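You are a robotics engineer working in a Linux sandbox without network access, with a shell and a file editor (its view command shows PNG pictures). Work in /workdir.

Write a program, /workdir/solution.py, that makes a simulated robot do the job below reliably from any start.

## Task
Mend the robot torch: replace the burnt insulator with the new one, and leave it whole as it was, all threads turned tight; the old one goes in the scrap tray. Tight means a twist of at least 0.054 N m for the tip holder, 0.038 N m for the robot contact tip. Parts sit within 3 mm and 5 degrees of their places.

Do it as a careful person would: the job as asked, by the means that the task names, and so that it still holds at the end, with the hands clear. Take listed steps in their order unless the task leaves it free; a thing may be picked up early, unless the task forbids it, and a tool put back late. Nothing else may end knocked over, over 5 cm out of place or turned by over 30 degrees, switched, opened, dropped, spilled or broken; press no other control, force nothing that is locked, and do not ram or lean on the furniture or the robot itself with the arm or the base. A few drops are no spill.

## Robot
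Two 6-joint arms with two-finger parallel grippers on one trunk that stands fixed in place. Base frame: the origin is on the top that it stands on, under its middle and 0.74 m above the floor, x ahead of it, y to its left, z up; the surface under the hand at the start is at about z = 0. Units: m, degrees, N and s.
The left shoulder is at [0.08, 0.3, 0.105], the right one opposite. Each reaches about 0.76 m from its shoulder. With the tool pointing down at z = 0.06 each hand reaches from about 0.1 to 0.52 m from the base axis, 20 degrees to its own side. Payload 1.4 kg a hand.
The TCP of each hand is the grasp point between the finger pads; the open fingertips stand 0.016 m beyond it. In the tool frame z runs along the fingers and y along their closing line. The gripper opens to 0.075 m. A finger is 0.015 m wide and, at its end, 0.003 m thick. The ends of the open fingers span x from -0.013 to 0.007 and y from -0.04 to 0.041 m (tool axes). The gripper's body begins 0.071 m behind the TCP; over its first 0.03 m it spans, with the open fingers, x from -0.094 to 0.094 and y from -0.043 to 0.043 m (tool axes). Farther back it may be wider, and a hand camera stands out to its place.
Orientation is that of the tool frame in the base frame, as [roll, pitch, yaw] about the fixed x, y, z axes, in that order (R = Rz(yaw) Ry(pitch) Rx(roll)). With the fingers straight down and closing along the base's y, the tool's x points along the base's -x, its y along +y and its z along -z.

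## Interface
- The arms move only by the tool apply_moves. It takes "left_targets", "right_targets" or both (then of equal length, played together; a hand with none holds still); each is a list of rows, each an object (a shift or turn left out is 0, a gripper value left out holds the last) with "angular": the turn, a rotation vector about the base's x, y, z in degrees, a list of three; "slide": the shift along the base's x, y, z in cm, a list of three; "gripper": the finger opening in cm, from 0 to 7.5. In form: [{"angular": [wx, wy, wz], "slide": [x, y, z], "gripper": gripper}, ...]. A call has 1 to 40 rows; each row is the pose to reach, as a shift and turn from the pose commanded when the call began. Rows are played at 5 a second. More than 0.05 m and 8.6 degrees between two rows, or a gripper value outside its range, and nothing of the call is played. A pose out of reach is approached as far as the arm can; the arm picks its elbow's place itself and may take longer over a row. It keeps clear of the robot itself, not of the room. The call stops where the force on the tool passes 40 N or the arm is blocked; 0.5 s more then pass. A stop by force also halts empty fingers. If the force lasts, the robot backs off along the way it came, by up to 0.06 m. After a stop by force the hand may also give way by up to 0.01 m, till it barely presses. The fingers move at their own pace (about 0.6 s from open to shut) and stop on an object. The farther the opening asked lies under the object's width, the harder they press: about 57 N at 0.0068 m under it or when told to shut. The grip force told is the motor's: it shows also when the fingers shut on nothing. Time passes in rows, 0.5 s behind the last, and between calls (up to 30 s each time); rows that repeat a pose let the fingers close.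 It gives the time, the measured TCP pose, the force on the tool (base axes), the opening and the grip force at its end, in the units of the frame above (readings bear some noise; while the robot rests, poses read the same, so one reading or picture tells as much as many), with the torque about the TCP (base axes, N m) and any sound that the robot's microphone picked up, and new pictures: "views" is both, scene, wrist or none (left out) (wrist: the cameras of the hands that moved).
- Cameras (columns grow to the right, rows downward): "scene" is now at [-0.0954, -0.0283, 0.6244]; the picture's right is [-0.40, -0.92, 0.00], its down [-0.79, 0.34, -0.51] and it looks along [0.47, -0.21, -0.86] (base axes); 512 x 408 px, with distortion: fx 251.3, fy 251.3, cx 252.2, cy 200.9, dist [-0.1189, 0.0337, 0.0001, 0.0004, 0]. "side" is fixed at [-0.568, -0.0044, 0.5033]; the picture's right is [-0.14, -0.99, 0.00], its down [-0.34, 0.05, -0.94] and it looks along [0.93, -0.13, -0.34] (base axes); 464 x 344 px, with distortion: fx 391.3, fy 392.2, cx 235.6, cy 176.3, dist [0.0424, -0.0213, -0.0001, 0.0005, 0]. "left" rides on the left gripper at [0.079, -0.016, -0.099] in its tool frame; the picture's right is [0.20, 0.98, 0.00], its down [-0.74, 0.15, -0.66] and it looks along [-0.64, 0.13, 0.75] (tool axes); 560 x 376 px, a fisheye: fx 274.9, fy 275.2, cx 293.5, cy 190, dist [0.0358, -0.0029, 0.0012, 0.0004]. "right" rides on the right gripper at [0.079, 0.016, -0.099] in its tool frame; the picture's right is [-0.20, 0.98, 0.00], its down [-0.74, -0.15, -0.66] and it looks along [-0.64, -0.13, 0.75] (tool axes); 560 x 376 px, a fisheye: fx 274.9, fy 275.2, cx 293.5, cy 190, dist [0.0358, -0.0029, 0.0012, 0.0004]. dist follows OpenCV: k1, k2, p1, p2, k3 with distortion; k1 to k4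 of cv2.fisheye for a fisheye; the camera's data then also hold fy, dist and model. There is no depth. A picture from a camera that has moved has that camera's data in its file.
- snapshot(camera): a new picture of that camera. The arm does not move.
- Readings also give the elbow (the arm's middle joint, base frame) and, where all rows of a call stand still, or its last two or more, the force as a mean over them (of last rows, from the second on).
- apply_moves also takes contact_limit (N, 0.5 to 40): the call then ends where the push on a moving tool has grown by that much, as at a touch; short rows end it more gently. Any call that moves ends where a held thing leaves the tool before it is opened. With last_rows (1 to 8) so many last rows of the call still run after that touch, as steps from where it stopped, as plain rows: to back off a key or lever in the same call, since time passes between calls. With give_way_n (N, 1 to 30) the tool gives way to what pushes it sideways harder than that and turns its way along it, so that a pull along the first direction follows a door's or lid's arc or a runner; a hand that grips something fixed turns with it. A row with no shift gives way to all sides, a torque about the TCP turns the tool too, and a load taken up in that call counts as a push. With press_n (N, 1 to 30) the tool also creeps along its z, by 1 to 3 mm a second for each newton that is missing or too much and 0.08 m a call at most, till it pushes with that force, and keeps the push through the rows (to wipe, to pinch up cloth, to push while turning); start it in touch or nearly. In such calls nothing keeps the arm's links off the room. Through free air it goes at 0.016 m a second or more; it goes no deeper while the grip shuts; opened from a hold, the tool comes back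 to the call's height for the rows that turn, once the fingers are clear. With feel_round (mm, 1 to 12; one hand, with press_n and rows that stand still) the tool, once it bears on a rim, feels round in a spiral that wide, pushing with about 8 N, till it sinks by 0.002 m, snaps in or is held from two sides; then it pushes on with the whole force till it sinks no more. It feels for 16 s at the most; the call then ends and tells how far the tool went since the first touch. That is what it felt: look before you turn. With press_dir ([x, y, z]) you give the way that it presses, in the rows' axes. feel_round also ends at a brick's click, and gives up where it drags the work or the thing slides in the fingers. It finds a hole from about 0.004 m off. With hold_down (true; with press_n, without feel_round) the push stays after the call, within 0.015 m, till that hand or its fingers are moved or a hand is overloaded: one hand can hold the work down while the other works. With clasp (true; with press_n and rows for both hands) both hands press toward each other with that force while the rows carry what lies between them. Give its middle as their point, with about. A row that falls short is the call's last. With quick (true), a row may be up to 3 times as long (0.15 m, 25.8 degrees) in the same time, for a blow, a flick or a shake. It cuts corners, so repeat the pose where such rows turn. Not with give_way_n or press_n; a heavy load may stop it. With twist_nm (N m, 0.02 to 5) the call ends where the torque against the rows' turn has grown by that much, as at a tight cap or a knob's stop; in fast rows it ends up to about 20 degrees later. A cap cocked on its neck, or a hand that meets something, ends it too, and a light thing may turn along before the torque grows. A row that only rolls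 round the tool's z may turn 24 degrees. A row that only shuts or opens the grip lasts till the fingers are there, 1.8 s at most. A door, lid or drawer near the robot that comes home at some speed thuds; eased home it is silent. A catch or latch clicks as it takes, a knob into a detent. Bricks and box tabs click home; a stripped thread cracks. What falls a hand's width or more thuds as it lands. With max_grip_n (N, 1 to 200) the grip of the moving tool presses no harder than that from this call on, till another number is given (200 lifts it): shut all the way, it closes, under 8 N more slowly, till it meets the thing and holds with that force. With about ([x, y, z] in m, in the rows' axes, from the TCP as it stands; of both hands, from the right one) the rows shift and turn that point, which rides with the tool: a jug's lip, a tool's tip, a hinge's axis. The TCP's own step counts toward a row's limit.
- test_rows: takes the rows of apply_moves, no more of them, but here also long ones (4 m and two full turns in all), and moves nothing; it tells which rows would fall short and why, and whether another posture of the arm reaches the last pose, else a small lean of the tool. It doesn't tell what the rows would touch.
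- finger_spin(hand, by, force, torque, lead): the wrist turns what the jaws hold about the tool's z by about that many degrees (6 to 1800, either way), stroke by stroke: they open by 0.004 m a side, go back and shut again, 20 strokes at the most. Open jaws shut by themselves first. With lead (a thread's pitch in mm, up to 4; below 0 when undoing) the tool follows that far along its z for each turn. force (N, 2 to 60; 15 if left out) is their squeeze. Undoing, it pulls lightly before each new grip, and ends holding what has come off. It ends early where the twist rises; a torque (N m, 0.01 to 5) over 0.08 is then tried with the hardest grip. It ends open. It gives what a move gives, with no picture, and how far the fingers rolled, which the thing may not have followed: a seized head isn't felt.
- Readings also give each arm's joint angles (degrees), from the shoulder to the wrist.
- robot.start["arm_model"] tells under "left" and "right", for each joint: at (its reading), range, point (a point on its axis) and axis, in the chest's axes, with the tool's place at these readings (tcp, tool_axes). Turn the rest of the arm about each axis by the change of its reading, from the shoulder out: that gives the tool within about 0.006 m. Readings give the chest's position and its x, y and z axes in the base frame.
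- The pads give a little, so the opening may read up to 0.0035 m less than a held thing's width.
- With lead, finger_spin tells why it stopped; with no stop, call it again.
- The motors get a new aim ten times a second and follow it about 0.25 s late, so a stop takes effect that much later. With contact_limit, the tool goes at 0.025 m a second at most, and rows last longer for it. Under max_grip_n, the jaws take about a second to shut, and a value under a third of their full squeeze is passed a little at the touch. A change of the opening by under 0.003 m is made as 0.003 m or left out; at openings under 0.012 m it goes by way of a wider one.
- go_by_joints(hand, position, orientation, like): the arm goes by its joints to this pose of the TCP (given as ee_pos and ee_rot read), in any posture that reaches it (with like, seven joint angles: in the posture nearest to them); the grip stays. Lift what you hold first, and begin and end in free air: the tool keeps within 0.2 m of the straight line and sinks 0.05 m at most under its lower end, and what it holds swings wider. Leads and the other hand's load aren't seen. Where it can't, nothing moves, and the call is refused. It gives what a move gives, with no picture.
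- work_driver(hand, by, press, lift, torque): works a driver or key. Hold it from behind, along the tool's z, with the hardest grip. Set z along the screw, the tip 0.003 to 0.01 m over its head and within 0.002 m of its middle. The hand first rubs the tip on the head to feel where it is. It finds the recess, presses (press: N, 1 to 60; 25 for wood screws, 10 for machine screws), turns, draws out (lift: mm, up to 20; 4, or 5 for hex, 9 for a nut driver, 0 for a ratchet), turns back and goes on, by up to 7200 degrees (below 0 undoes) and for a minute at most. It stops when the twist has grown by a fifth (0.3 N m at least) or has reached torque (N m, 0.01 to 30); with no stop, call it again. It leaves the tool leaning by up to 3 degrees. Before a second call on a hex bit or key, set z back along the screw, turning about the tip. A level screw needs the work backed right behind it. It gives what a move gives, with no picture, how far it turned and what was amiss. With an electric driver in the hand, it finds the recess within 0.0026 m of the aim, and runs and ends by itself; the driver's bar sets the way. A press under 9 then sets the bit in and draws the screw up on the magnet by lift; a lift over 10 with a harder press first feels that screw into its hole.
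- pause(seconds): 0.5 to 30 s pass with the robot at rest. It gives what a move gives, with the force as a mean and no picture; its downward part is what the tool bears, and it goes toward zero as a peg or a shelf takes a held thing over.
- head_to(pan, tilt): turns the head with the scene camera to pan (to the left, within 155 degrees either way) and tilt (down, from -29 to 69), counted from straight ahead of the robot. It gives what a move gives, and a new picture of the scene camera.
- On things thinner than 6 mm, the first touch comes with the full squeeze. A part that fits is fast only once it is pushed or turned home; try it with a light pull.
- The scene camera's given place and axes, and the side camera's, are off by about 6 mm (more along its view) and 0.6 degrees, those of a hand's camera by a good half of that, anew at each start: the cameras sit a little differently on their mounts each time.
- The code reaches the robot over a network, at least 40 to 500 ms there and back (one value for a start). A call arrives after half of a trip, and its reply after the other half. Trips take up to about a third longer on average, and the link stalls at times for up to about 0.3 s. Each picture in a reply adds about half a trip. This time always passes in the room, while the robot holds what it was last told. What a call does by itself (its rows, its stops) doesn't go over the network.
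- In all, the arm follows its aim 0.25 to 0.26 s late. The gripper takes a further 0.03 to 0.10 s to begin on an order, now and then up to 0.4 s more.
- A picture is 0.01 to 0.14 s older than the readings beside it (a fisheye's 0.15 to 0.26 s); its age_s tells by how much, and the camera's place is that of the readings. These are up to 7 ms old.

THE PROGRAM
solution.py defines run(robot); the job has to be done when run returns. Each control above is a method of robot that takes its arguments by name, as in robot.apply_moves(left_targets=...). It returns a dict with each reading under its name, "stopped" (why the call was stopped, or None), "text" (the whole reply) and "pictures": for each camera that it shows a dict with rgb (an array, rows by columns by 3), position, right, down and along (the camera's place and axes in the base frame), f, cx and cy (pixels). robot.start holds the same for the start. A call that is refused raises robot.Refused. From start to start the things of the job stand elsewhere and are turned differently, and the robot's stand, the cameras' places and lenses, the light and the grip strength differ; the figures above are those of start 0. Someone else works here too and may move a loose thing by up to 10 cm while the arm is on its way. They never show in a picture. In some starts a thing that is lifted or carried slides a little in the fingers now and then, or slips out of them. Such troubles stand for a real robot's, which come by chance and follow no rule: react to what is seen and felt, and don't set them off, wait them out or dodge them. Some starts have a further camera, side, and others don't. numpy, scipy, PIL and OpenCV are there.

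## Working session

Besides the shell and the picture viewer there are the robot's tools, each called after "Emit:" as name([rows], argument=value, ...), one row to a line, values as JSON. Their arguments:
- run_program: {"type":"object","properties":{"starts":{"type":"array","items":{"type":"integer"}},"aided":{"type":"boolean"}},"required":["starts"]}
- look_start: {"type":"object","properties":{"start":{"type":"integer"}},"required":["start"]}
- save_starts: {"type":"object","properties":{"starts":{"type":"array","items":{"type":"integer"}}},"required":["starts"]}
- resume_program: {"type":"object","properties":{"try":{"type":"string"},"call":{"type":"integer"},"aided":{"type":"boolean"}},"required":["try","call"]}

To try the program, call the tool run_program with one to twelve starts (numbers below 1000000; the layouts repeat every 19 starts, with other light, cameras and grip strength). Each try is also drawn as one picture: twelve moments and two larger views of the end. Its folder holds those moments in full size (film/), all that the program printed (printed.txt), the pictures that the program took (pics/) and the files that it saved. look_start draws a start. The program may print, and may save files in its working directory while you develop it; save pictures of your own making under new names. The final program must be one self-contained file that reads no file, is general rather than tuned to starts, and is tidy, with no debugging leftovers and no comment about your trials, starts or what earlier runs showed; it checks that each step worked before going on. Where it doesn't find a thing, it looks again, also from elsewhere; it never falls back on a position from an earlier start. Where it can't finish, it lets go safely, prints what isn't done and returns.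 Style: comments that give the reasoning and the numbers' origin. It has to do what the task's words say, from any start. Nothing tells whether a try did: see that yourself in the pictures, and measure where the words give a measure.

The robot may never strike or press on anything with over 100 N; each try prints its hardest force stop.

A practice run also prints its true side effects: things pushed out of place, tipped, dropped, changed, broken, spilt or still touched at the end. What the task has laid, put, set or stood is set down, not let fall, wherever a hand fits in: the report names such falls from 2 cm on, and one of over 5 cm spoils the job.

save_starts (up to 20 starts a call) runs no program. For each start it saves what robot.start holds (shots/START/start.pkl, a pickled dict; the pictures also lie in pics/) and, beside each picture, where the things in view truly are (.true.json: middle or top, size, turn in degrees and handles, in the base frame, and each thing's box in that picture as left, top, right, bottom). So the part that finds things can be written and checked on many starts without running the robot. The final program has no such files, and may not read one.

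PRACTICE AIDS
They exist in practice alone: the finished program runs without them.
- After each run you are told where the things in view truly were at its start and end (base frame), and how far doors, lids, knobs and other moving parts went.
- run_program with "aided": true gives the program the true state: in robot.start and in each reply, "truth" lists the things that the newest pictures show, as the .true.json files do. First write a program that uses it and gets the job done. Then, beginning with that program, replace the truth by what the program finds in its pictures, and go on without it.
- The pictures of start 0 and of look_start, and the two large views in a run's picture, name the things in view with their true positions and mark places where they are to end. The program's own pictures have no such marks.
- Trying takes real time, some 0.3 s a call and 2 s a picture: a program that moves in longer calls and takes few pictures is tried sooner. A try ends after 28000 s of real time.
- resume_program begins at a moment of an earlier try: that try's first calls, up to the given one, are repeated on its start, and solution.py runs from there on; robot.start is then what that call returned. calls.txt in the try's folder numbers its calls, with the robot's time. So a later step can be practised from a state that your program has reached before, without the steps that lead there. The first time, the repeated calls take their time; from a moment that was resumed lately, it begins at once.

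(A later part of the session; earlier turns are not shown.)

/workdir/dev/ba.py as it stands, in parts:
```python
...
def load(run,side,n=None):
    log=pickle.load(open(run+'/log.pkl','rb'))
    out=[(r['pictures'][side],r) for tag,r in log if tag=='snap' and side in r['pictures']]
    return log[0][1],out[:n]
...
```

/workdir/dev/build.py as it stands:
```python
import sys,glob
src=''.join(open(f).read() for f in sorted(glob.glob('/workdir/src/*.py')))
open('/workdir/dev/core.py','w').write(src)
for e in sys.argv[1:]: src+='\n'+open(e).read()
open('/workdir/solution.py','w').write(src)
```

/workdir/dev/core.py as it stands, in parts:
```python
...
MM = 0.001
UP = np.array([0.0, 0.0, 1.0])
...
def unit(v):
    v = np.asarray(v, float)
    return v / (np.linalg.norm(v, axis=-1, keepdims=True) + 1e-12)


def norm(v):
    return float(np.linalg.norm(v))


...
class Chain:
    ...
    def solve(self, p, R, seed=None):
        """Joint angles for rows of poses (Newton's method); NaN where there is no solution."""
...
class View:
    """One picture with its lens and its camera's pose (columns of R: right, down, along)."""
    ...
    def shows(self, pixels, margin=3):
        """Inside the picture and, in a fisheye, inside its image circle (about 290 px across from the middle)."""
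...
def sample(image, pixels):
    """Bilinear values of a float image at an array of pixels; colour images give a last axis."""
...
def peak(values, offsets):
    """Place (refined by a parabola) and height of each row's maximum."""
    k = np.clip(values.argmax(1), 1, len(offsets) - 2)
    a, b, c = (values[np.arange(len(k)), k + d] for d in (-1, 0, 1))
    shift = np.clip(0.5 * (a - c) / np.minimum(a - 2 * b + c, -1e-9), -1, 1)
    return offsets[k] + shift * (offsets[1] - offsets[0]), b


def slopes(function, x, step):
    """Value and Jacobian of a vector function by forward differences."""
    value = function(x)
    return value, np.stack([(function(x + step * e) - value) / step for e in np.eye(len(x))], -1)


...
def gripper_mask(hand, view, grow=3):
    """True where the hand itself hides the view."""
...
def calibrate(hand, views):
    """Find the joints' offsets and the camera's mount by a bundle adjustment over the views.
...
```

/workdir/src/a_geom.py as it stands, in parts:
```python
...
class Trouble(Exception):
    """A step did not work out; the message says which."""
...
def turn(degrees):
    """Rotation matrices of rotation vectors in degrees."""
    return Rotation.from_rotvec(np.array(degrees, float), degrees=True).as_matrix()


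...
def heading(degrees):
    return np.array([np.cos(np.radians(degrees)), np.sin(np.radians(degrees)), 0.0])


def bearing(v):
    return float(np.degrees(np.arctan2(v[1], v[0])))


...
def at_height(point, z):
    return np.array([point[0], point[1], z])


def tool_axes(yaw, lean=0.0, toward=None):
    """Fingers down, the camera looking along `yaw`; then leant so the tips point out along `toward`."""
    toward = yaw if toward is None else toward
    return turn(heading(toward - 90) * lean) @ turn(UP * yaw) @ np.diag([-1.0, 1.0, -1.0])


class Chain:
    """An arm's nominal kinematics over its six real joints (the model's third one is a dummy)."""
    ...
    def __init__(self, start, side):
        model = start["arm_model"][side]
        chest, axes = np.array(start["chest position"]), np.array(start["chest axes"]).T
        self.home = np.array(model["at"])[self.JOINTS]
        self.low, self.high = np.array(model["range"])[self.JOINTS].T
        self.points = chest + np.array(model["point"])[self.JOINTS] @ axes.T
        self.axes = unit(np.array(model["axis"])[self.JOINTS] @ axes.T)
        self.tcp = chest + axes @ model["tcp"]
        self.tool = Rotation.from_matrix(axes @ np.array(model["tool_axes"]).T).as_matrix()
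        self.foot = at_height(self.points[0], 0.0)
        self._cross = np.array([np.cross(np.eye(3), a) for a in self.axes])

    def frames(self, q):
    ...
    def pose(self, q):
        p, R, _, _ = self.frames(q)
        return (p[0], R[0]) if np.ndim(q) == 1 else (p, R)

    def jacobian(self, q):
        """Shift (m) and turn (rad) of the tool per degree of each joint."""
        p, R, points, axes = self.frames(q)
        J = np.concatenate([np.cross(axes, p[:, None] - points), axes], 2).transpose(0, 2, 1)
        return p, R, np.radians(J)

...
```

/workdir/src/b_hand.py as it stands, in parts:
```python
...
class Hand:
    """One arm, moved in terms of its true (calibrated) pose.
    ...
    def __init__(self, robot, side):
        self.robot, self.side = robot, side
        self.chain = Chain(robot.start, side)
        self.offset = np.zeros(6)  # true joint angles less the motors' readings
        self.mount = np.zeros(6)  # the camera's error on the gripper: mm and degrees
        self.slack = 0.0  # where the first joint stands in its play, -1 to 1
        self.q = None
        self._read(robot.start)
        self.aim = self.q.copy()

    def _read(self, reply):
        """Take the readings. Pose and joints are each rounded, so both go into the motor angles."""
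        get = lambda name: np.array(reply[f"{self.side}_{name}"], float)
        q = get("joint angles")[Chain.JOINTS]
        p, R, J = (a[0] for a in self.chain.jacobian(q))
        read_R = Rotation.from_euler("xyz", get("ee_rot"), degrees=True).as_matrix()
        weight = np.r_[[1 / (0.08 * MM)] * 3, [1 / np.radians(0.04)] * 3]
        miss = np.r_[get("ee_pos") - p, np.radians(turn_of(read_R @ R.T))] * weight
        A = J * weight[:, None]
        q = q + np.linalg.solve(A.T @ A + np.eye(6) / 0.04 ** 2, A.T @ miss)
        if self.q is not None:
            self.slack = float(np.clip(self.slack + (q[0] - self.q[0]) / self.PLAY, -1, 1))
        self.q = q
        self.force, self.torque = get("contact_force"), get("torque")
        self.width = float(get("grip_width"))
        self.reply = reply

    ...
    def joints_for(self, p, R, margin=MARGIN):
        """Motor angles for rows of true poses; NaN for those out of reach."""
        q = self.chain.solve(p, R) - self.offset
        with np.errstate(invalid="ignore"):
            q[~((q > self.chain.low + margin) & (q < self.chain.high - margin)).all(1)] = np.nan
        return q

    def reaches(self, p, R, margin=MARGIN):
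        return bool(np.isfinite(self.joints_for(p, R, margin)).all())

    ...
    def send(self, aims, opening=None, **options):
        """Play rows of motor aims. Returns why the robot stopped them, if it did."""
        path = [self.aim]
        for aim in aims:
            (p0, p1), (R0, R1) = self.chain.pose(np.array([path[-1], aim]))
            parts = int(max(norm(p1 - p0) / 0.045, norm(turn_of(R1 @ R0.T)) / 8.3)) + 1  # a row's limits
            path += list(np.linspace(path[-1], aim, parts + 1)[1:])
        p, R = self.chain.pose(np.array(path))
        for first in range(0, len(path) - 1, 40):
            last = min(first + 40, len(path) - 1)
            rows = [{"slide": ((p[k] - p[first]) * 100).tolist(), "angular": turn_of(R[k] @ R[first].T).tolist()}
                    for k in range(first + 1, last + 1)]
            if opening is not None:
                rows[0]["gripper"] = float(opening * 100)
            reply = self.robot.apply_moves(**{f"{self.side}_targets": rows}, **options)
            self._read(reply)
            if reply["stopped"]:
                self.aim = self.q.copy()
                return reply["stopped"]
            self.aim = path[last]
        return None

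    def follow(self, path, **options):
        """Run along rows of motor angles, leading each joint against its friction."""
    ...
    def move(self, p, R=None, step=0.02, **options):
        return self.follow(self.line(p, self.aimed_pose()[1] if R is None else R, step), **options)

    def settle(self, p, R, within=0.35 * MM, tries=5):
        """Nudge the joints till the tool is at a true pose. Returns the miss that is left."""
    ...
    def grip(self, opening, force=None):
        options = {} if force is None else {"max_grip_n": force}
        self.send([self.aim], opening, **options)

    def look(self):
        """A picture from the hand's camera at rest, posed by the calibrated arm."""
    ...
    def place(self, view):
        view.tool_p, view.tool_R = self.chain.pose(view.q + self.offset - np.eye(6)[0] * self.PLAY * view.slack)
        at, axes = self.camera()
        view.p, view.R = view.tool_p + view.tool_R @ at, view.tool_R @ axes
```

View /workdir/pics/a.png

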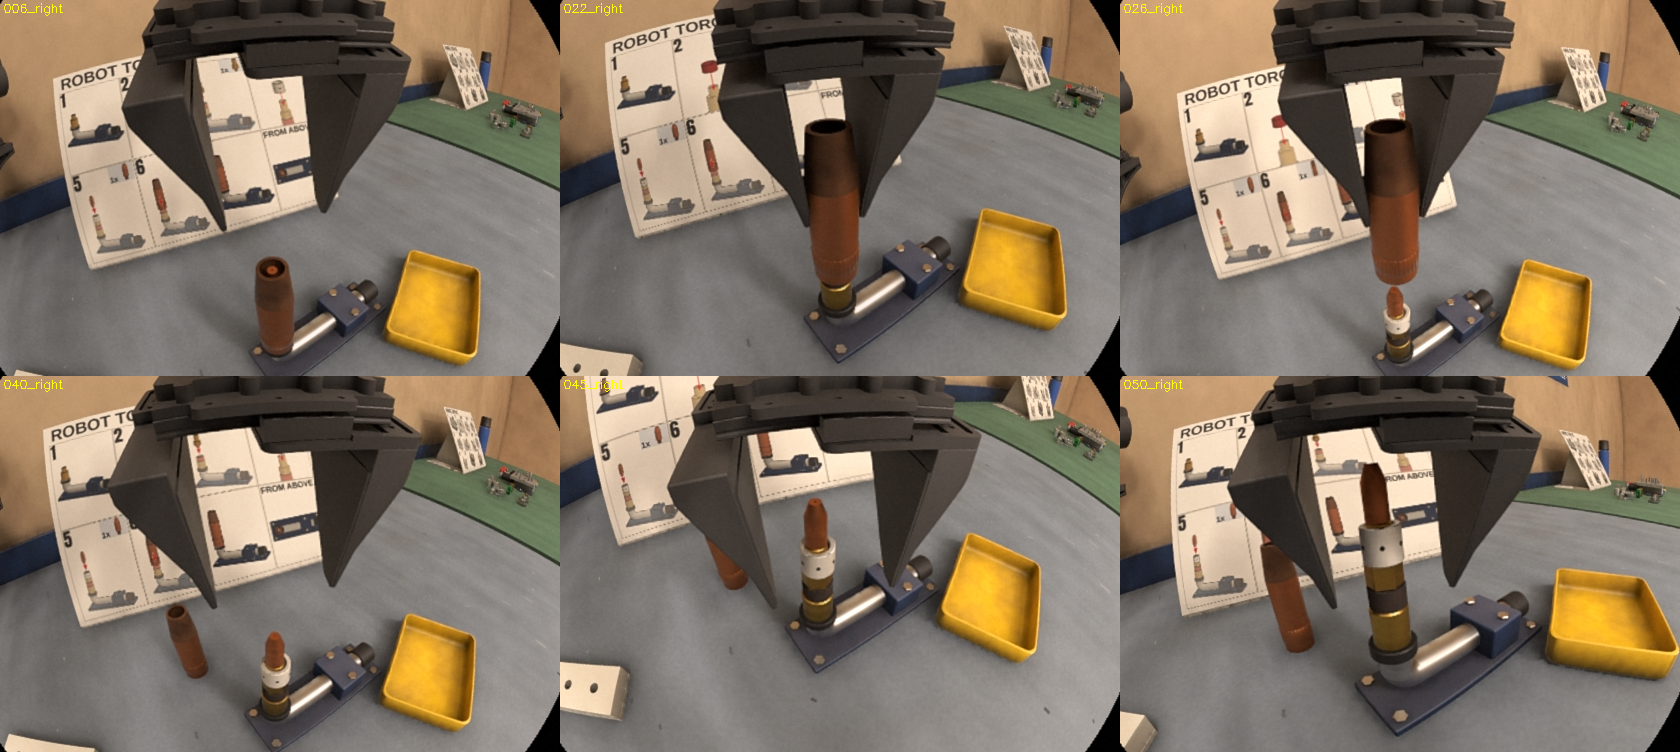

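```bash
cd /workdir; cat > src/d_shape.py <<'E'


# ---------------------------------------------------------------- round parts in pictures

class Shape:
    """A round part's edges, in mm from its foot: flanks (z0, r0, z1, r1) and rims (z, r, which arc)."""

    ARCS = {"near": (-70, 70), "far": (110, 250), "all": (0, 345)}

    def __init__(self, flanks=(), rims=()):
        self.flanks = np.zeros((0, 3))  # height, radius, slope
        for z0, r0, z1, r1 in flanks:
            f = np.linspace(0, 1, int((z1 - z0) / 2) + 3)[1:-1, None]
            slope = (r1 - r0) / (z1 - z0)
            self.flanks = np.vstack([self.flanks, [z0 * MM, r0 * MM, slope] + f * [z1 - z0, r1 - r0, 0] * MM])
        self.rims = np.array([(z * MM, r * MM, np.radians(a)) for z, r, arc in rims
                              for a in np.linspace(*self.ARCS[arc], 24 if arc == "all" else 11)]).reshape(-1, 3)

    def edges(self, eye, foot, axis):
        """Points on the edges as seen from `eye`, and the edges' directions there."""
        height = (eye - foot) @ axis
        toward = eye - foot - height * axis
        x = unit(toward)
        y = np.cross(axis, x)
        z, r, slope = np.tile(self.flanks, (2, 1)).T
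        # A flank's outline is where its normal stands square to the line of sight.
        graze = np.arccos(np.clip((r - slope * (z - height)) / max(norm(toward), 1e-6), -1, 1))
        angle = np.r_[graze * np.repeat([-1, 1], len(self.flanks)), self.rims[:, 2]][:, None]
        out, around = np.cos(angle) * x + np.sin(angle) * y, np.cos(angle) * y - np.sin(angle) * x
        points = foot + np.r_[z, self.rims[:, 0]][:, None] * axis + np.r_[r, self.rims[:, 1]][:, None] * out
        return points, np.vstack([axis + slope[:, None] * out[:len(z)], around[len(z):]])

    def outline(self, view, foot, axis):
        points, along = self.edges(view.p, foot, axis)
        pixels = view.pixels(points)
        along = unit(view.pixels(points + 1e-4 * along) - pixels)
        return pixels, np.c_[along[:, 1], -along[:, 0]]


def tones(view):
    """The picture as lightness and two colour differences, scaled so that exposure matters little."""
    if not hasattr(view, "tones"):
        rgb = cv2.GaussianBlur(view.rgb.astype(np.float32), (0, 0), 0.6)
        r, g, b = np.moveaxis(rgb / np.percentile(rgb[::4, ::4].mean(2), 75), 2, 0)
        view.tones = np.dstack([(r + g + b) / 3, r - g, 0.7 * ((r + g) / 2 - b)]).astype(np.float32)
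    return view.tones


def unhidden(view, pixels):
    """Which pixels lie in the picture and clear of the hand."""
    u, v = np.clip(np.round(pixels), 0, np.array(view.rgb.shape[1::-1]) - 1).astype(int).T
    return view.shows(pixels) & ~view.hidden[v, u].T


def find_edges(view, pixels, normals, reach):
    """The strongest edge within `reach` of each pixel, along its normal: offsets and strengths."""
    offsets = np.arange(-reach - 2, reach + 2.01, 0.25)
    along = np.c_[-normals[:, 1], normals[:, 0]]
    line = pixels[:, None] + offsets[:, None] * normals[:, None]
    profile = sum(sample(tones(view), line + k * along[:, None]) for k in (-1, 0, 1)) / 3
    rise = np.linalg.norm(4 * gaussian_filter1d(profile, 2, axis=1, order=1), axis=2)[:, 8:-8]
    shift, strength = peak(rise, offsets[8:-8])
    return shift, np.where(np.abs(shift) < reach - 0.2, strength, 0.0)


def search_shape(views, shape, foot, shifts, axis=UP):
    """How well the pictures' edges agree with the shape at each of the shifted places."""
    total, count = np.zeros(len(shifts)), np.zeros(len(shifts))
    for view in views:
        soft = cv2.GaussianBlur(tones(view), (0, 0), 1.0)
        gx, gy = cv2.Sobel(soft, cv2.CV_32F, 1, 0) / 8, cv2.Sobel(soft, cv2.CV_32F, 0, 1) / 8
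        nx, ny = shape.outline(view, foot, axis)[1].T[:, :, None]
        pixels = view.pixels(shape.edges(view.p, foot, axis)[0] + shifts[:, None])
        seen = unhidden(view, pixels)
        u, v = np.moveaxis(np.where(seen[..., None], np.round(pixels), 0).astype(int), 2, 0)
        across = np.linalg.norm(gx[v, u] * nx + gy[v, u] * ny, axis=2)
        lengthwise = np.linalg.norm(gy[v, u] * nx - gx[v, u] * ny, axis=2)
        total += (np.clip(across - lengthwise, -0.02, 0.05) * seen).sum(1)
        count += seen.sum(1)
    return total / (count + 20) / 0.05


def fit_shape(views, shape, placed, spread, reaches=(4, 3, 2, 2, 1.5)):
    """Fit the numbers x, each about 0 within its `spread`, for which placed(x) = (foot, axis) suits the pictures.

    Returns x, its standard errors, and the share of the visible outline that was found on an edge.
    """
    spread = np.array(spread, float)
    x = np.zeros(len(spread))
    for reach in reaches:
        H, g, found, shown = np.diag(spread ** -2), -x / spread ** 2, 0, 0
        for view in views:
            pixels, normals = shape.outline(view, *placed(x))
            shift, strength = find_edges(view, pixels, normals, reach)
            J = slopes(lambda y: (shape.outline(view, *placed(y))[0] * normals).sum(1), x, 1e-3)[1]
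            seen = unhidden(view, pixels)
            weight = seen * np.clip(strength / 0.05 - 0.3, 0, 1) / (1 + (shift / (reach / 3)) ** 2)
            # Neighbouring samples err alike, so each counts as a pixel's worth rather than a third's.
            H += J.T @ (J * weight[:, None])
            g += J.T @ (shift * weight)
            found, shown = found + (seen & (strength > 0.02) & (np.abs(shift) < 1)).sum(), shown + seen.sum()
        x = x + np.linalg.solve(H, g)
    return x, np.sqrt(np.diag(np.linalg.inv(H))), found / (shown + 5)
E
python3 - <<'E'
import re
p='/workdir/src/b_hand.py'; s=open(p).read()
s=s.replace("""        view.p, view.R = view.tool_p + view.tool_R @ at, view.tool_R @ axes
""","""        view.p, view.R = view.tool_p + view.tool_R @ at, view.tool_R @ axes
        view.hidden = gripper_mask(self, view, 1)
""")
open(p,'w').write(s)
E
python3 dev/build.py
cat > dev/t10.py <<'E'
import sys,pickle,time,copy; sys.path.insert(0,'dev')
from core import *
np.set_printoptions(precision=2,suppress=True,linewidth=170)
class Rb: pass
out=[]
for run,side,c in [('runs/007_start0','right',(0.299,-0.182)),('runs/007_start3','left',None),('runs/007_start10','right',None)]:
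    log=pickle.load(open(run+'/log.pkl','rb')); rb=Rb(); rb.start=log[0][1]
    c=np.array([t for t in rb.start['truth'] if 'nozzle' in t['name']][0]['centre']); c[2]=0.048
    h=Hand(rb,side); V=[]
    for tag,r in log[1:]:
        h._read(r)
        if tag=='snap':
            v=View(r['pictures'][side]); v.q,v.slack,v.width=h.q,h.slack,h.width; V.append(v)
    vs=V[48:70]; calibrate(h,vs)
    S=Shape([(3,13.5,62,13.5),(64,13.5,94,10)],[(94,10,'far')])
    g=np.arange(-15,15.1,1)*MM; shifts=np.array([(a,b,0) for a in g for b in g])
    t=time.time(); sc=search_shape(vs[:6],S,c,shifts); f=c+shifts[sc.argmax()]
    x,e,share=fit_shape(vs,S,lambda x:(f+x[:3]*MM,unit(UP+np.radians([x[3],x[4],0]))),[5,5,3,2,2])
    print(sc.max(),(f-c)*1000,x,e,share,time.time()-t)
    foot,ax=f+x[:3]*MM,unit(UP+np.radians([x[3],x[4],0]))
    # radius profile
    zs=np.arange(1,94,3); res=[]
    for z in zs:
        r=np.interp(z,[0,64,94],[13.5,13.5,10]); s=Shape([(z-.5,r,z+.5,r+(-3.5/30 if z>64 else 0))]); d=[]
        for v in vs:
            px,n=s.outline(v,foot,ax); s2=Shape([(z-.5,r+1,z+.5,r+1+(-3.5/30 if z>64 else 0))]); k=((s2.outline(v,foot,ax)[0]-px)*n).sum(1)
            sh,st=find_edges(v,px,n,3); ok=unhidden(v,px)&(st>0.03); d+=list((sh/k)[ok])
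        res.append(r+np.median(d))
    print(np.array(res))
    for v in vs[:4]:
        px,n=S.outline(v,foot,ax); m=px.mean(0).astype(int); im=cv2.resize(v.rgb[...,::-1],None,fx=3,fy=3,interpolation=cv2.INTER_CUBIC)
        for p in px: cv2.circle(im,tuple(np.round(p*3+1).astype(int)),1,(0,255,0),-1)
        im=cv2.copyMakeBorder(im,200,200,200,200,0); out.append(im[m[1]*3:m[1]*3+400,m[0]*3+50:m[0]*3+350][::-1,::-1])
    pickle.dump((h.offset,h.mount,vs,foot),open(run+'/cal.pkl','wb'))
cv2.imwrite('pics/a.png',np.vstack([np.hstack(out[i:i+6]) for i in (0,6)]))
E
python3 dev/t10.py
```

```text
0.9319669976644764 [-9.  0.  0.] [ 0.05  0.74 -3.12  1.58  0.15] [0.14 0.07 0.1  0.13 0.06] 0.9604989604989606 0.4984908103942871
[13.37 13.1  13.29 13.69 13.9  14.03 14.02 13.9  13.48 13.37 13.33 13.31 13.29 13.32 13.36 13.38 13.36 13.33 13.37 13.35 13.32 13.28 13.21 12.79 12.42 12.08 11.75 11.43
 11.1  10.74 10.41]
0.9612856610163479 [ 2. -7.  0.] [-0.81  0.75 -0.53  0.59  0.13] [0.13 0.07 0.1  0.11 0.06] 0.9828785446762975 0.5151858329772949
[13.42 13.32 13.51 13.76 13.87 13.94 13.95 13.82 13.49 13.38 13.36 13.38 13.36 13.38 13.31 13.34 13.36 13.36 13.35 13.38 13.32 13.35 13.23 12.92 12.57 12.19 11.84 11.5
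 11.15 10.8  10.47]
0.9346103925191386 [ 8. -1.  0.] [-0.03  0.   -2.25  0.38 -0.14] [0.14 0.07 0.1  0.13 0.06] 0.9664138678223185 0.474165678024292
[13.5  13.33 13.38 13.75 13.93 13.97 14.04 13.89 13.57 13.4  13.41 13.42 13.42 13.34 13.33 13.34 13.34 13.33 13.31 13.3  13.36 13.3  13.18 12.83 12.5  12.11 11.83 11.49
 11.07 10.7  10.39]Traceback (most recent call last):
  File "/workdir/dev/t10.py", line 35, in <module>
    cv2.imwrite('pics/a.png',np.vstack([np.hstack(out[i:i+6]) for i in (0,6)]))
                                        ~~~~~~~~~^^^^^^^^^^^^
    return _nx.concatenate(arrs, 1, dtype=dtype, casting=casting)
           ~~~~~~~~~~~~~~~^^^^^^^^^^^^^^^^^^^^^^^^^^^^^^^^^^^^^^^
ValueError: all the input array dimensions except for the concatenation axis must match exactly, but along dimension 0, the array at index 0 has size 400 and the array at index 5 has size 0
```

View /workdir/pics/a.png

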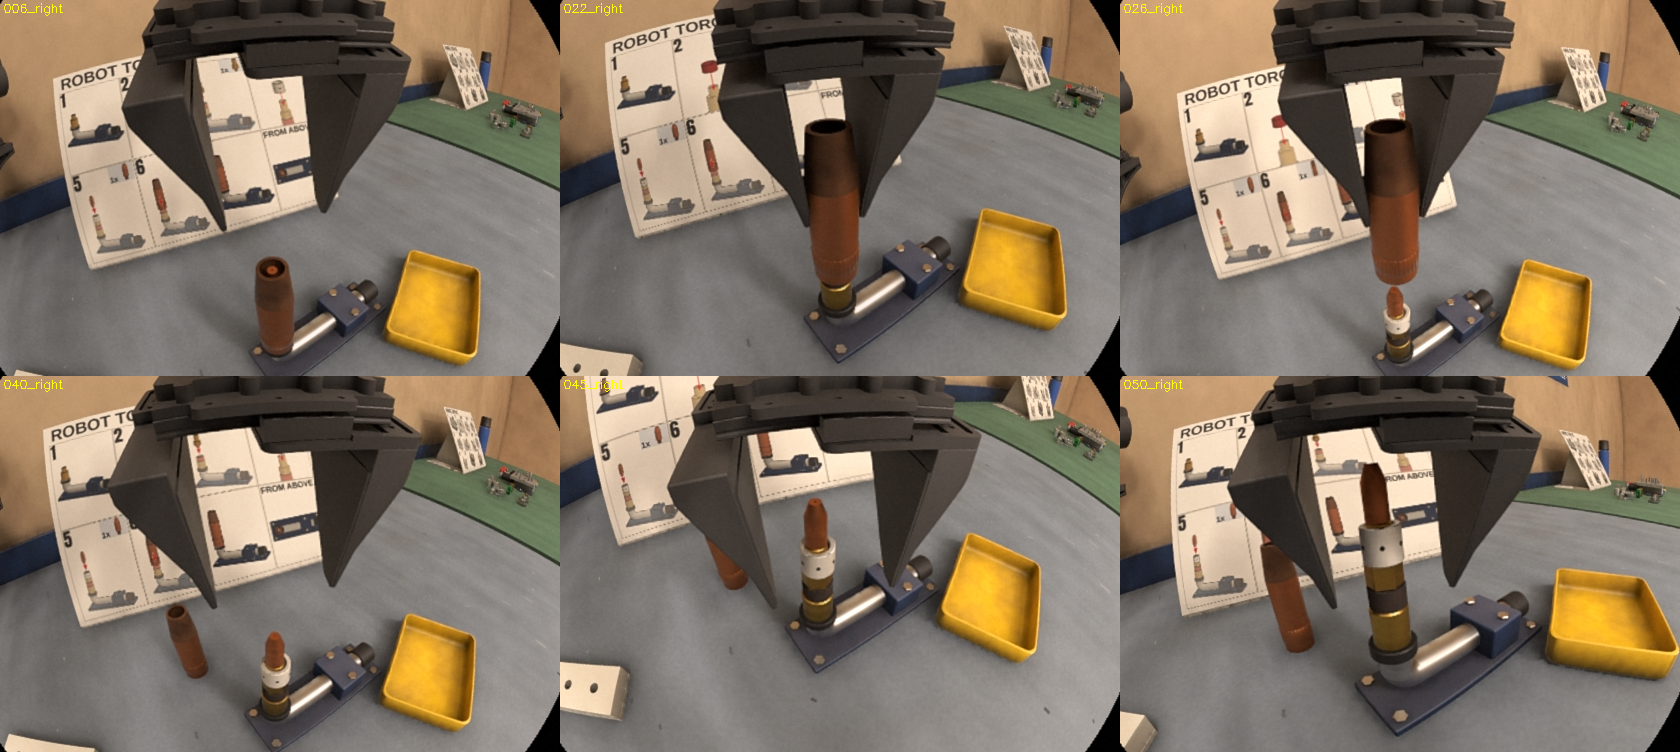

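```bash
cd /workdir; cat > dev/t11.py <<'E'
import sys,pickle,time,copy; sys.path.insert(0,'dev')
from core import *
np.set_printoptions(precision=2,suppress=True,linewidth=170)
class Rb: pass
out=[]
for run,side in [('runs/007_start0','right'),('runs/007_start3','left'),('runs/007_start10','right')]:
    log=pickle.load(open(run+'/log.pkl','rb')); rb=Rb(); rb.start=log[0][1]
    T={t['name']:np.array(t['centre']) for t in rb.start['truth'] if 'centre' in t}
    c=T['long gas nozzle'].copy(); c[2]=0.048
    h=Hand(rb,side); V=[]
    for tag,r in log[1:]:
        h._read(r)
        if tag=='snap':
            v=View(r['pictures'][side]); v.q,v.slack,v.width=h.q,h.slack,h.width; V.append(v)
    for sel in [range(48,70),list(range(0,48,2))+list(range(48,56))]:
        h.offset=np.zeros(6); vs=[copy.copy(V[k]) for k in sel]; pts,doubt,e=calibrate(h,vs)
        near=pts[(np.abs(pts[:,2])<0.012)&(np.linalg.norm(pts[:,:2]-c[:2],axis=1)<0.3)]
        A=np.c_[near[:,:2]-c[:2],np.ones(len(near))]; w=np.ones(len(near))
        for it in range(20):
            k=np.linalg.lstsq(A*w[:,None],near[:,2]*w,rcond=None)[0]; r=near[:,2]-A@k; w=1/np.sqrt(1+(r/0.0007)**2)
        print(run,'off',h.offset,'doubt',doubt[:6],'\n  plane n=%d normal tilt'%len(near),-np.degrees(k[:2]),'z %.1f'%(k[2]*1000),'mad %.1f'%(np.median(abs(r))*1000))
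        S=Shape([(1,13.35,6,13.35),(11,14,20,14),(25,13.35,62,13.35),(66,13.35,94,10.2)],[(94,10.2,'far')])
        g=np.arange(-15,15.1,1)*MM; shifts=np.array([(a,b,0) for a in g for b in g])
        f=c+shifts[search_shape(vs[:6],S,c,shifts).argmax()]
        x,e,share=fit_shape(vs,S,lambda x:(f+x[:3]*MM,unit(UP+np.radians([x[3],x[4],0]))),[5,5,3,2,2])
        print('  nozzle',(f-c)*1000+x[:3],'tilt',x[3:],'%.2f'%share)
        if 'new insulator' in T:
            ci=T['new insulator']-[0,0,.006]; S=Shape([(0,10,12,10)],[(12,10,'far'),(0,10,'near')])
            f=ci+shifts[search_shape(vs,S,ci,shifts).argmax()]
            x,e,share=fit_shape(vs,S,lambda x:(f+x[:3]*MM,UP),[5,5,5]); print('  ring at',ci,(f-ci)*1000+x[:3],e,'%.2f'%share)
E
python3 dev/t11.py
```

```text
runs/007_start0 off [0.   0.99 0.18 1.93 0.91 3.89] doubt [0.01 0.07 0.13 0.1  0.04 0.09] 
  plane n=38 normal tilt [-0.52 -1.13] z 2.4 mad 1.7
  nozzle [-8.86  0.75 -3.44] tilt [1.5  0.15] 0.96
  ring at [ 0.18 -0.2   0.  ] [-9.63  1.41  0.79] [0.26 0.24 0.7 ] 0.86
runs/007_start0 off [0.   0.94 0.24 1.87 0.87 3.81] doubt [0.01 0.09 0.18 0.14 0.07 0.11] 
  plane n=86 normal tilt [-1.69 -0.89] z 1.9 mad 3.4
  nozzle [-8.41  0.99 -3.99] tilt [1.28 0.02] 0.97
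  ring at [ 0.18 -0.2   0.  ] [-10.04   1.61  -0.89] [0.97 1.78 4.4 ] 0.70
runs/007_start3 off [ 0.    0.21 -0.29 -0.04 -2.08  0.24] doubt [0.01 0.09 0.17 0.13 0.05 0.1 ] 
  plane n=20 normal tilt [-1.96  1.08] z 1.2 mad 3.1
  nozzle [ 1.28 -6.24 -0.8 ] tilt [0.5  0.12] 0.98
  ring at [0.4  0.12 0.  ] [-0.54 -5.97  0.29] [0.21 0.2  0.29] 0.99
runs/007_start3 off [ 0.    0.25 -0.27 -0.1  -2.09  0.17] doubt [0.01 0.1  0.2  0.16 0.07 0.11] 
  plane n=37 normal tilt [-1.76 -0.74] z 4.8 mad 3.8
  nozzle [ 1.73 -6.29 -1.32] tilt [0.5  0.07] 0.99
  ring at [0.4  0.12 0.  ] [ 0.5  -6.65 -1.32] [0.26 0.21 0.38] 0.99
runs/007_start10 off [ 0.    0.12  0.06 -1.63 -0.35 -3.41] doubt [0.01 0.07 0.15 0.11 0.04 0.09] 
  plane n=32 normal tilt [-1.94 -0.98] z -0.0 mad 5.0
  nozzle [ 7.97 -1.02 -2.54] tilt [ 0.37 -0.12] 0.97
  ring at [ 0.27 -0.25  0.  ] [ 6.95 -0.15 -1.12] [0.13 0.12 0.25] 0.96
runs/007_start10 off [ 0.    0.1  -0.2  -1.46 -0.3  -3.41] doubt [0.01 0.09 0.18 0.14 0.06 0.11] 
  plane n=59 normal tilt [-0.71  0.23] z 2.4 mad 3.7
  nozzle [ 8.42 -1.19 -1.49] tilt [ 0.2  -0.17] 0.99
  ring at [ 0.27 -0.25  0.  ] [ 7.28 -0.14 -0.34] [0.16 0.09 0.38] 0.95
```

```bash
cd /workdir
python3 - <<'E'
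p='/workdir/src/b_hand.py'; s=open(p).read()
s=s.replace("""        self.chain = Chain(robot.start, side)
""","""        self.motors = Chain(robot.start, side)  # as the robot reckons
        self.chain = Chain(robot.start, side)  # as it stands in the room
""")
s=s.replace("p, R, J = (a[0] for a in self.chain.jacobian(q))","p, R, J = (a[0] for a in self.motors.jacobian(q))")
s=s.replace("(p0, p1), (R0, R1) = self.chain.pose(np.array([path[-1], aim]))","(p0, p1), (R0, R1) = self.motors.pose(np.array([path[-1], aim]))")
s=s.replace("p, R = self.chain.pose(np.array(path))","p, R = self.motors.pose(np.array(path))")
open(p,'w').write(s)
p='/workdir/src/a_geom.py'; s=open(p).read()
s=s.replace("""        self.foot = at_height(self.points[0], 0.0)
        self._cross = np.array([np.cross(np.eye(3), a) for a in self.axes])
""","""        self.shift(np.eye(3), np.zeros(3))

    def shift(self, R, t):
        \"\"\"Turn and shift the whole arm.\"\"\"
        self.points, self.axes = self.points @ R.T + t, self.axes @ R.T
        self.tcp, self.tool = R @ self.tcp + t, R @ self.tool
        self.foot = at_height(self.points[0], 0.0)
        self._cross = np.array([np.cross(np.eye(3), a) for a in self.axes])
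""")
open(p,'w').write(s)
E
cat > dev/x.py <<'E'
# ---- dev helpers
import pickle, copy, time
np.set_printoptions(precision=2,suppress=True,linewidth=170)
class Rec:
    def __init__(s,robot,n=0): s._r=robot; s.n=n; s.start=robot.start; s.Refused=robot.Refused; s.last=robot.start
    def __getattr__(s,k):
        f=getattr(s._r,k)
        def g(**kw):
            r=f(**kw); s.n+=1; s.last=r; return r
        return g
def checkpoint(name,hand,**S):
    h=copy.copy(hand); h.robot=None; h.reply=None
    d=dict(h.__dict__); d['motors']=h.motors.__dict__; d['chain']=h.chain.__dict__
    pickle.dump((hand.robot.n,d,S),open(name+'.ck','wb')); print('checkpoint',name,'call',hand.robot.n)
def restore(robot,path):
    n,d,S=pickle.load(open('/workdir/runs/'+path+'.ck','rb'))
    h=Hand.__new__(Hand); h.__dict__.update(d)
    for k in ('motors','chain'):
        c=Chain.__new__(Chain); c.__dict__.update(d[k]); setattr(h,k,c)
    h.robot=Rec(robot,n); h._read(robot.start); return h,S
def save_views(name,views):
    pickle.dump([{k:v for k,v in w.__dict__.items() if k!='tones'} for w in views],open(name+'.views','wb'))
def load_views(path):
    out=[]
    for d in pickle.load(open(path,'rb')):
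        v=View.__new__(View); v.__dict__.update(d); out.append(v)
    return out
def say(h,tag,ref=None):
    p,R=h.pose(); r=h.reply
    extra=[l for l in r['text'].split('\n') if not l.startswith(('left_','right_','chest','head pan','t:','left joints','right joints','stops so far'))]
    print(f"[{h.robot.n}] {tag} t={r['t']:.0f} p={(p-(0 if ref is None else ref))*1000} F={h.force} T={h.torque} w={h.width*1000:.1f} {r['stopped'] or ''} {extra or ''}")
def truth(r,name):
    for t in r.get('truth',[]):
        if name in t['name'] and 'centre' in t: return t
def tr(r,*names):
    print('     *','; '.join(f"{t['name']} {t['centre']} y{t['yaw']} t{t['tilt']}" for n in names for t in [truth(r,n)] if t))
def lean_to_reach(h,p,yaw,lean=0,toward=None,margin=2.0):
    for l in np.arange(lean,60,2.0):
        R=tool_axes(yaw,l,bearing(p-h.chain.foot) if toward is None else toward)
        if h.reaches(p,R,margin): return R
    raise Trouble('reach')
def hop(h,p,R):
    q=h.joints_for(p,R)[0]; n=int(np.abs(q-h.q).max()/7)+2
    return h.follow(np.linspace(h.q,q,n)[1:])
E
cat > dev/e6.py <<'E'
POSES=[(-0.03,0,0.19,0,20,0),(-0.08,0.06,0.20,-35,25,-20),(0.03,0.09,0.22,-70,30,-10),(0.0,0.04,0.18,-75,12,0),
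 (-0.12,0.0,0.24,0,25,0),(-0.10,-0.02,0.175,10,5,0),(-0.08,-0.06,0.20,35,25,25),(0.0,-0.04,0.18,75,12,0),(0.03,-0.09,0.22,70,30,10),
 (0,0,0.26,0,35,0),(-0.04,0.02,0.18,-20,35,15),(-0.02,-0.01,0.18,20,20,-20)]
NOZ=Shape([(1,13.35,6,13.35),(11,14,20,14),(25,13.35,62,13.35),(66,13.35,94,10.2)],[(94,10.2,'far')])
def run(robot):
    robot=Rec(robot); t0=time.time()
    c=at_height(truth(robot.start,'nozzle')['centre'],0); true_c=c.copy()
    h=Hand(robot,'left' if c[1]>0 else 'right')
    az=bearing(c-h.chain.foot); u,v=heading(az),heading(az+90)
    p,R=h.pose(); h.move(at_height(p,0.19),lean_to_reach(h,at_height(p,0.19),bearing(-R[:,0]),15))
    views=[]
    for a,b,z,yaw,lean,tw in POSES:
        p=c+a*u+b*v+z*UP; hop(h,p,lean_to_reach(h,p,az+yaw,lean,az+tw)); views.append(h.look())
        print('miss',(h.pose()[0]-p)*1000,end='; ')
    pts,doubt,e=calibrate(h,views); print('\ncal',len(pts),h.offset,h.mount,doubt[:9],e,time.time()-t0)
    g=np.arange(-20,20.1,1)*MM; shifts=np.array([(a,b,0) for a in g for b in g]); f=c+0.048*UP
    f=f+shifts[search_shape(views,NOZ,f,shifts).argmax()]
    x,e,share=fit_shape(views,NOZ,lambda x:(f+x[:3]*MM,unit(UP+np.radians([x[3],x[4],0]))),[5,5,3,2,2]); print((f-c)*1000,x,e,share)
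    Rl=turn([x[4],-x[3],0]); h.chain.shift(Rl,c+0.048*UP-Rl@(f+x[:3]*MM))
    for w in views: h.place(w)
    save_views('cal',views); checkpoint('cal',h,c=c,az=az)
    R=tool_axes(az,20)
    h.move(c+0.185*UP,R); say(h,'above',c); h.grip(0.045); h.move(c+0.10*UP,R,step=0.01); say(h,'down',c)
    print(h.settle(c+0.10*UP,R)); say(h,'settled',c); V=[h.look()]
    h.grip(0,40); say(h,'grip',c); V.append(h.look())
    h.move(c+0.16*UP,R,step=0.004); say(h,'pulled',c);  V.append(h.look()); tr(h.reply,'nozzle')
    h.move(c+0.212*UP,R,step=0.01); say(h,'up',c)
    spot=h.chain.foot+heading(az+25*(1 if h.side=='right' else -1))*0.31; R2=tool_axes(bearing(spot-h.chain.foot),20)
    h.move(spot+0.212*UP,R2); h.move(spot+0.060*UP,R2); say(h,'over',spot); V.append(h.look()); tr(h.reply,'nozzle')
    for z in (0.055,0.053,0.051,0.049,0.047):
        h.move(spot+z*UP,R2); say(h,'z%.3f'%z,spot)
    h.grip(0.045); V.append(h.look()); tr(h.reply,'nozzle'); h.move(spot+0.19*UP,R2); V.append(h.look())
    save_views('noz',V); V=[]
    for yaw,lean,a,z in [(0,30,-0.035,0.165),(-50,15,-0.02,0.17),(50,15,-0.02,0.17),(0,15,0,0.17)]:
        p=c+a*heading(az+yaw)+z*UP; hop(h,p,lean_to_reach(h,p,az+yaw,lean)); V.append(h.look())
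    R=tool_axes(az,30); h.move(c+0.165*UP,R); h.move(c+0.11*UP,R); V.append(h.look()); h.move(c+0.17*UP,R)
    save_views('stack',V); checkpoint('stack',h,c=c,az=az,spot=spot); print(time.time()-t0)
E
python3 dev/build.py dev/x.py dev/e6.py
```

```text
(no output)
```

Emit:
run_program(starts=[0], aided=true)

```text
start 0: the program ran to its end; ended at 103 s after 63 calls; force stops 0; side effects: none; picture: runs/010_start0/film.png
truly, at the start (base frame, m): new insulator middle [0.179, -0.199, 0.006], turned -111.0 degrees; robot contact tip middle [0.299, -0.182, 0.123], turned -45.0 degrees; long gas nozzle middle [0.299, -0.182, 0.095], turned -45.0 degrees; scrap top [0.372, -0.351, 0.004], turned -22.0 degrees; scrap tray middle [0.372, -0.351, 0.013], turned -22.0 degrees; magnifying glass middle [0.204, 0.43, 0.009], turned -20.0 degrees; parts block middle [0.179, 0.026, 0.009], turned -72.0 degrees; leaflet middle [0.558, -0.009, 0.133], turned -56.0 degrees
truly, at the end (base frame, m): new insulator middle [0.179, -0.199, 0.006], turned -111.0 degrees; gas diffuser middle [0.299, -0.182, 0.103], turned -46.0 degrees; tip holder middle [0.299, -0.182, 0.093], turned -45.0 degrees; robot contact tip middle [0.299, -0.182, 0.123], turned -45.0 degrees; long gas nozzle middle [0.26, -0.062, 0.047], turned -22.0 degrees; burnt insulator middle [0.299, -0.182, 0.076], turned -45.0 degrees; scrap top [0.372, -0.351, 0.004], turned -22.0 degrees; magnifying glass middle [0.204, 0.43, 0.009], turned -20.0 degrees; scrap tray middle [0.372, -0.351, 0.013], turned -22.0 degrees; parts block middle [0.179, 0.026, 0.009], turned -72.0 degrees; leaflet middle [0.558, -0.009, 0.133], turned -56.0 degrees
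miss [-0.27  1.64 -0.67]; miss [-0.81 -0.38 -1.17]; miss [-0.99  0.17 -0.06]; miss [-0.76  0.03 -1.05]; miss [-0.98 -0.71 -0.36]; miss [0.89 0.32 0.62]; miss [-0.49 -0.52  0.54]; miss [-0.11  0.01 -0.7 ]; miss [-0.65  0.57 -0.94]; miss [ 0.14 -1.16 -0.37]; miss [-1.53 -0.11 -0.32]; miss [ 0.06 -0.81  0.24]; 
cal 302 [ 0.    0.99 -0.22  2.02  0.77  3.69] [ 2.89  3.69 -3.02 -0.36 -0.49  0.14] [0.01 0.17 0.23 0.17 0.08 0.14 0.09 0.21 0.13] 0.18514085718747283 82.3614137172699
[-6.  2. 48.] [-1.1   0.5  -1.66  1.15 -0.27] [0.12 0.1  0.12 0.11 0.09] 0.944603629417383
checkpoint cal call 25
[26] above t=46 p=[  0.84   0.61 185.07] F=[1.  1.5 1.5] T=[-0.04  0.02  0.  ] w=75.1  
[28] down t=50 p=[-0.4  -0.25 99.29] F=[-1.4  0.5 -1. ] T=[ 0.01  0.02 -0.05] w=45.0  
0.0005423317258479196
[33] settled t=56 p=[ 0.   -0.37 99.6 ] F=[-0.5  0.2  0.6] T=[ 0.    0.01 -0.04] w=45.0  
[35] grip t=59 p=[ 0.41 -0.75 99.86] F=[ 0.7  0.9 -0.3] T=[ 0.01  0.01 -0.01] w=26.3  
[37] pulled t=64 p=[ -1.85  -1.09 157.4 ] F=[-0.4 -0.8 -1.6] T=[-0.02 -0.01  0.03] w=25.9  ['heard: pop']
     * long gas nozzle [0.297, -0.183, 0.153] y-47.0 t2
[39] up t=67 p=[ -1.78  -1.05 208.41] F=[ 0.4 -0.7 -2.1] T=[-0.01 -0.02  0.  ] w=25.9  
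[41] over t=72 p=[-2.08 -3.34 57.68] F=[ 0.  -0.1 -2. ] T=[ 0.01  0.01 -0.01] w=25.9  
     * long gas nozzle [0.258, -0.064, 0.053] y-22.0 t2
[43] z0.055 t=74 p=[-1.82 -2.69 52.82] F=[ 1.6  1.6 -1. ] T=[0.04 0.04 0.03] w=25.9  
[44] z0.053 t=75 p=[-1.65 -2.32 52.3 ] F=[1.7 0.9 1.1] T=[-0.07  0.08  0.06] w=25.9  
[45] z0.051 t=76 p=[-1.75 -2.16 52.02] F=[-0.2  0.6  1.7] T=[-0.09  0.08 -0.04] w=25.9  
[46] z0.049 t=77 p=[-1.76 -2.23 52.03] F=[0.4 0.8 2.7] T=[-0.09  0.08  0.  ] w=25.9  
[47] z0.047 t=78 p=[-1.56 -2.34 51.79] F=[-1.6 -1.5  2.7] T=[-0.12  0.06 -0.01] w=25.9  
     * long gas nozzle [0.26, -0.062, 0.047] y-22.0 t0
checkpoint stack call 63
210.99650645256042
```

```bash
cd /workdir; cat > dev/show.py <<'E'
import sys; sys.path.insert(0,'/workdir/dev')
exec(open('/workdir/dev/core.py').read()); exec(open('/workdir/dev/x.py').read())
def crop(v,point,w=110,h=150,k=3,marks=()):
    m=np.round(v.pixels(point)).astype(int); im=cv2.resize(v.rgb[...,::-1],None,fx=k,fy=k,interpolation=cv2.INTER_CUBIC)
    for px,col in marks:
        for p in px: cv2.circle(im,tuple(np.round(p*k+(k-1)/2).astype(int)),1,col,-1)
    m=np.clip(m,0,np.array(v.rgb.shape[1::-1])-1)
    im=cv2.copyMakeBorder(im,h*k,h*k,w*k,w*k,0); out=im[(m[1]+h-h//2)*k:(m[1]+h-h//2+h)*k,(m[0]+w-w//2)*k:(m[0]+w-w//2+w)*k]
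    return np.ascontiguousarray(out[::-1,::-1] if v.fisheye else out)
def sheet(ims,cols,path='/workdir/pics/a.png'):
    ims=list(ims)+[np.zeros_like(ims[0])]*(-len(ims)%cols)
    cv2.imwrite(path,np.vstack([np.hstack(ims[i:i+cols]) for i in range(0,len(ims),cols)]))
E
cat > dev/e7.py <<'E'
def grasp(h,p,R,top,opening,force):
    h.move(at_height(p,top),R); h.grip(opening); h.move(p,R,step=0.01); h.settle(p,R); h.grip(0,force)
def run(robot):
    t0=time.time()
    h,S=restore(robot,'010_start0/stack'); c,az=S['c'],S['az']; V=[]
    R=tool_axes(az,16)
    grasp(h,c+0.111*UP,R,0.17,0.036,10); say(h,'diffuser',c); V.append(h.look())
    h.move(c+0.170*UP,R,step=0.005); say(h,'up',c); V.append(h.look()); tr(h.reply,'diffuser')
    spot=h.chain.foot+heading(az+28)*0.21; R2=tool_axes(az+28,16)
    h.move(spot+0.17*UP,R2); h.move(spot+0.025*UP,R2); say(h,'over',spot)
    for z in (0.019,0.017,0.015):
        h.move(spot+z*UP,R2); say(h,'z%.3f'%z,spot)
    h.grip(0.036); V.append(h.look()); tr(h.reply,'diffuser'); h.move(spot+0.06*UP,R2); V.append(h.look()); h.move(spot+0.17*UP,R2)
    R=tool_axes(az,30); h.move(c+0.17*UP,R); h.move(c+0.11*UP,R); V.append(h.look())
    yaw=-45+90
    R=tool_axes(yaw); h.move(c+0.10*UP,R); print(h.settle(c+0.1*UP,R)); V.append(h.look()); tr(h.reply,'holder','tip')
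    save_views('v',V); checkpoint('holder',h,c=c,az=az); print(time.time()-t0)
E
python3 dev/build.py dev/x.py dev/e7.py
```

```text
(no output)
```

Emit:
resume_program(try="runs/010_start0", call=63, aided=true)

```text
start 0: the program ran to its end; ended at 147 s after 29 calls; force stops 0; side effects: none; picture: runs/011_start0/film.png
truly, at the start (base frame, m): new insulator middle [0.179, -0.199, 0.006], turned -111.0 degrees; robot contact tip middle [0.299, -0.182, 0.123], turned -45.0 degrees; long gas nozzle middle [0.299, -0.182, 0.095], turned -45.0 degrees; scrap top [0.372, -0.351, 0.004], turned -22.0 degrees; scrap tray middle [0.372, -0.351, 0.013], turned -22.0 degrees; magnifying glass middle [0.204, 0.43, 0.009], turned -20.0 degrees; parts block middle [0.179, 0.026, 0.009], turned -72.0 degrees; leaflet middle [0.558, -0.009, 0.133], turned -56.0 degrees
truly, at the end (base frame, m): new insulator middle [0.179, -0.199, 0.006], turned -111.0 degrees; gas diffuser middle [0.19, -0.134, 0.009], turned -23.0 degrees; tip holder middle [0.299, -0.182, 0.093], turned -45.0 degrees; robot contact tip middle [0.299, -0.182, 0.123], turned -45.0 degrees; long gas nozzle middle [0.26, -0.062, 0.047], turned -22.0 degrees; burnt insulator middle [0.299, -0.182, 0.076], turned -45.0 degrees; scrap top [0.372, -0.351, 0.004], turned -22.0 degrees; magnifying glass middle [0.204, 0.43, 0.009], turned -20.0 degrees; scrap tray middle [0.372, -0.351, 0.013], turned -22.0 degrees; parts block middle [0.179, 0.026, 0.009], turned -72.0 degrees; leaflet middle [0.558, -0.009, 0.133], turned -56.0 degrees
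[70] diffuser t=114 p=[  0.25  -0.51 111.13] F=[0.1 0.3 0.2] T=[ 0.04 -0.02  0.02] w=19.1  
[72] up t=118 p=[ -0.02   0.3  170.16] F=[-0.7 -1.4 -0.6] T=[ 0.02 -0.04  0.03] w=19.1  
     * gas diffuser [0.3, -0.182, 0.163] y-52.0 t0
[75] over t=124 p=[-0.31 -2.14 24.77] F=[ 0.7 -0.1  1. ] T=[ 0.01  0.02 -0.02] w=19.1  
[76] z0.019 t=126 p=[-0.19 -1.54 18.68] F=[ 1.1  1.6 -0.6] T=[-0.06  0.04  0.02] w=19.1  
[77] z0.017 t=127 p=[-0.38 -1.49 17.61] F=[1.3 0.2 1.8] T=[ 0.    0.02 -0.02] w=19.1  
[78] z0.015 t=128 p=[-0.33 -1.54 17.45] F=[-0.7 -2.6  2.4] T=[0.04 0.02 0.02] w=19.1  
     * gas diffuser [0.19, -0.134, 0.009] y-23.0 t0
0.0003408202607977873
     * tip holder [0.299, -0.182, 0.093] y-45.0 t0; tip holder [0.299, -0.182, 0.093] y-45.0 t0
checkpoint holder call 92
66.51514101028442
```

```bash
cd /workdir; cat > dev/t12.py <<'E'
exec(open('/workdir/dev/show.py').read())
c=np.array([0.299,-0.182,0.095])
A=load_views('runs/010_start0/stack.views'); B=load_views('runs/011_start0/v.views')
ims=[crop(v,c,100,190) for v in (A[4],B[0],B[4],B[5])]+[crop(B[1],B[1].tool_p,100,190),crop(B[2],B[2].tool_p,100,190)]
sheet(ims,6)
E
python3 dev/t12.py
```

```text
(no output)
```

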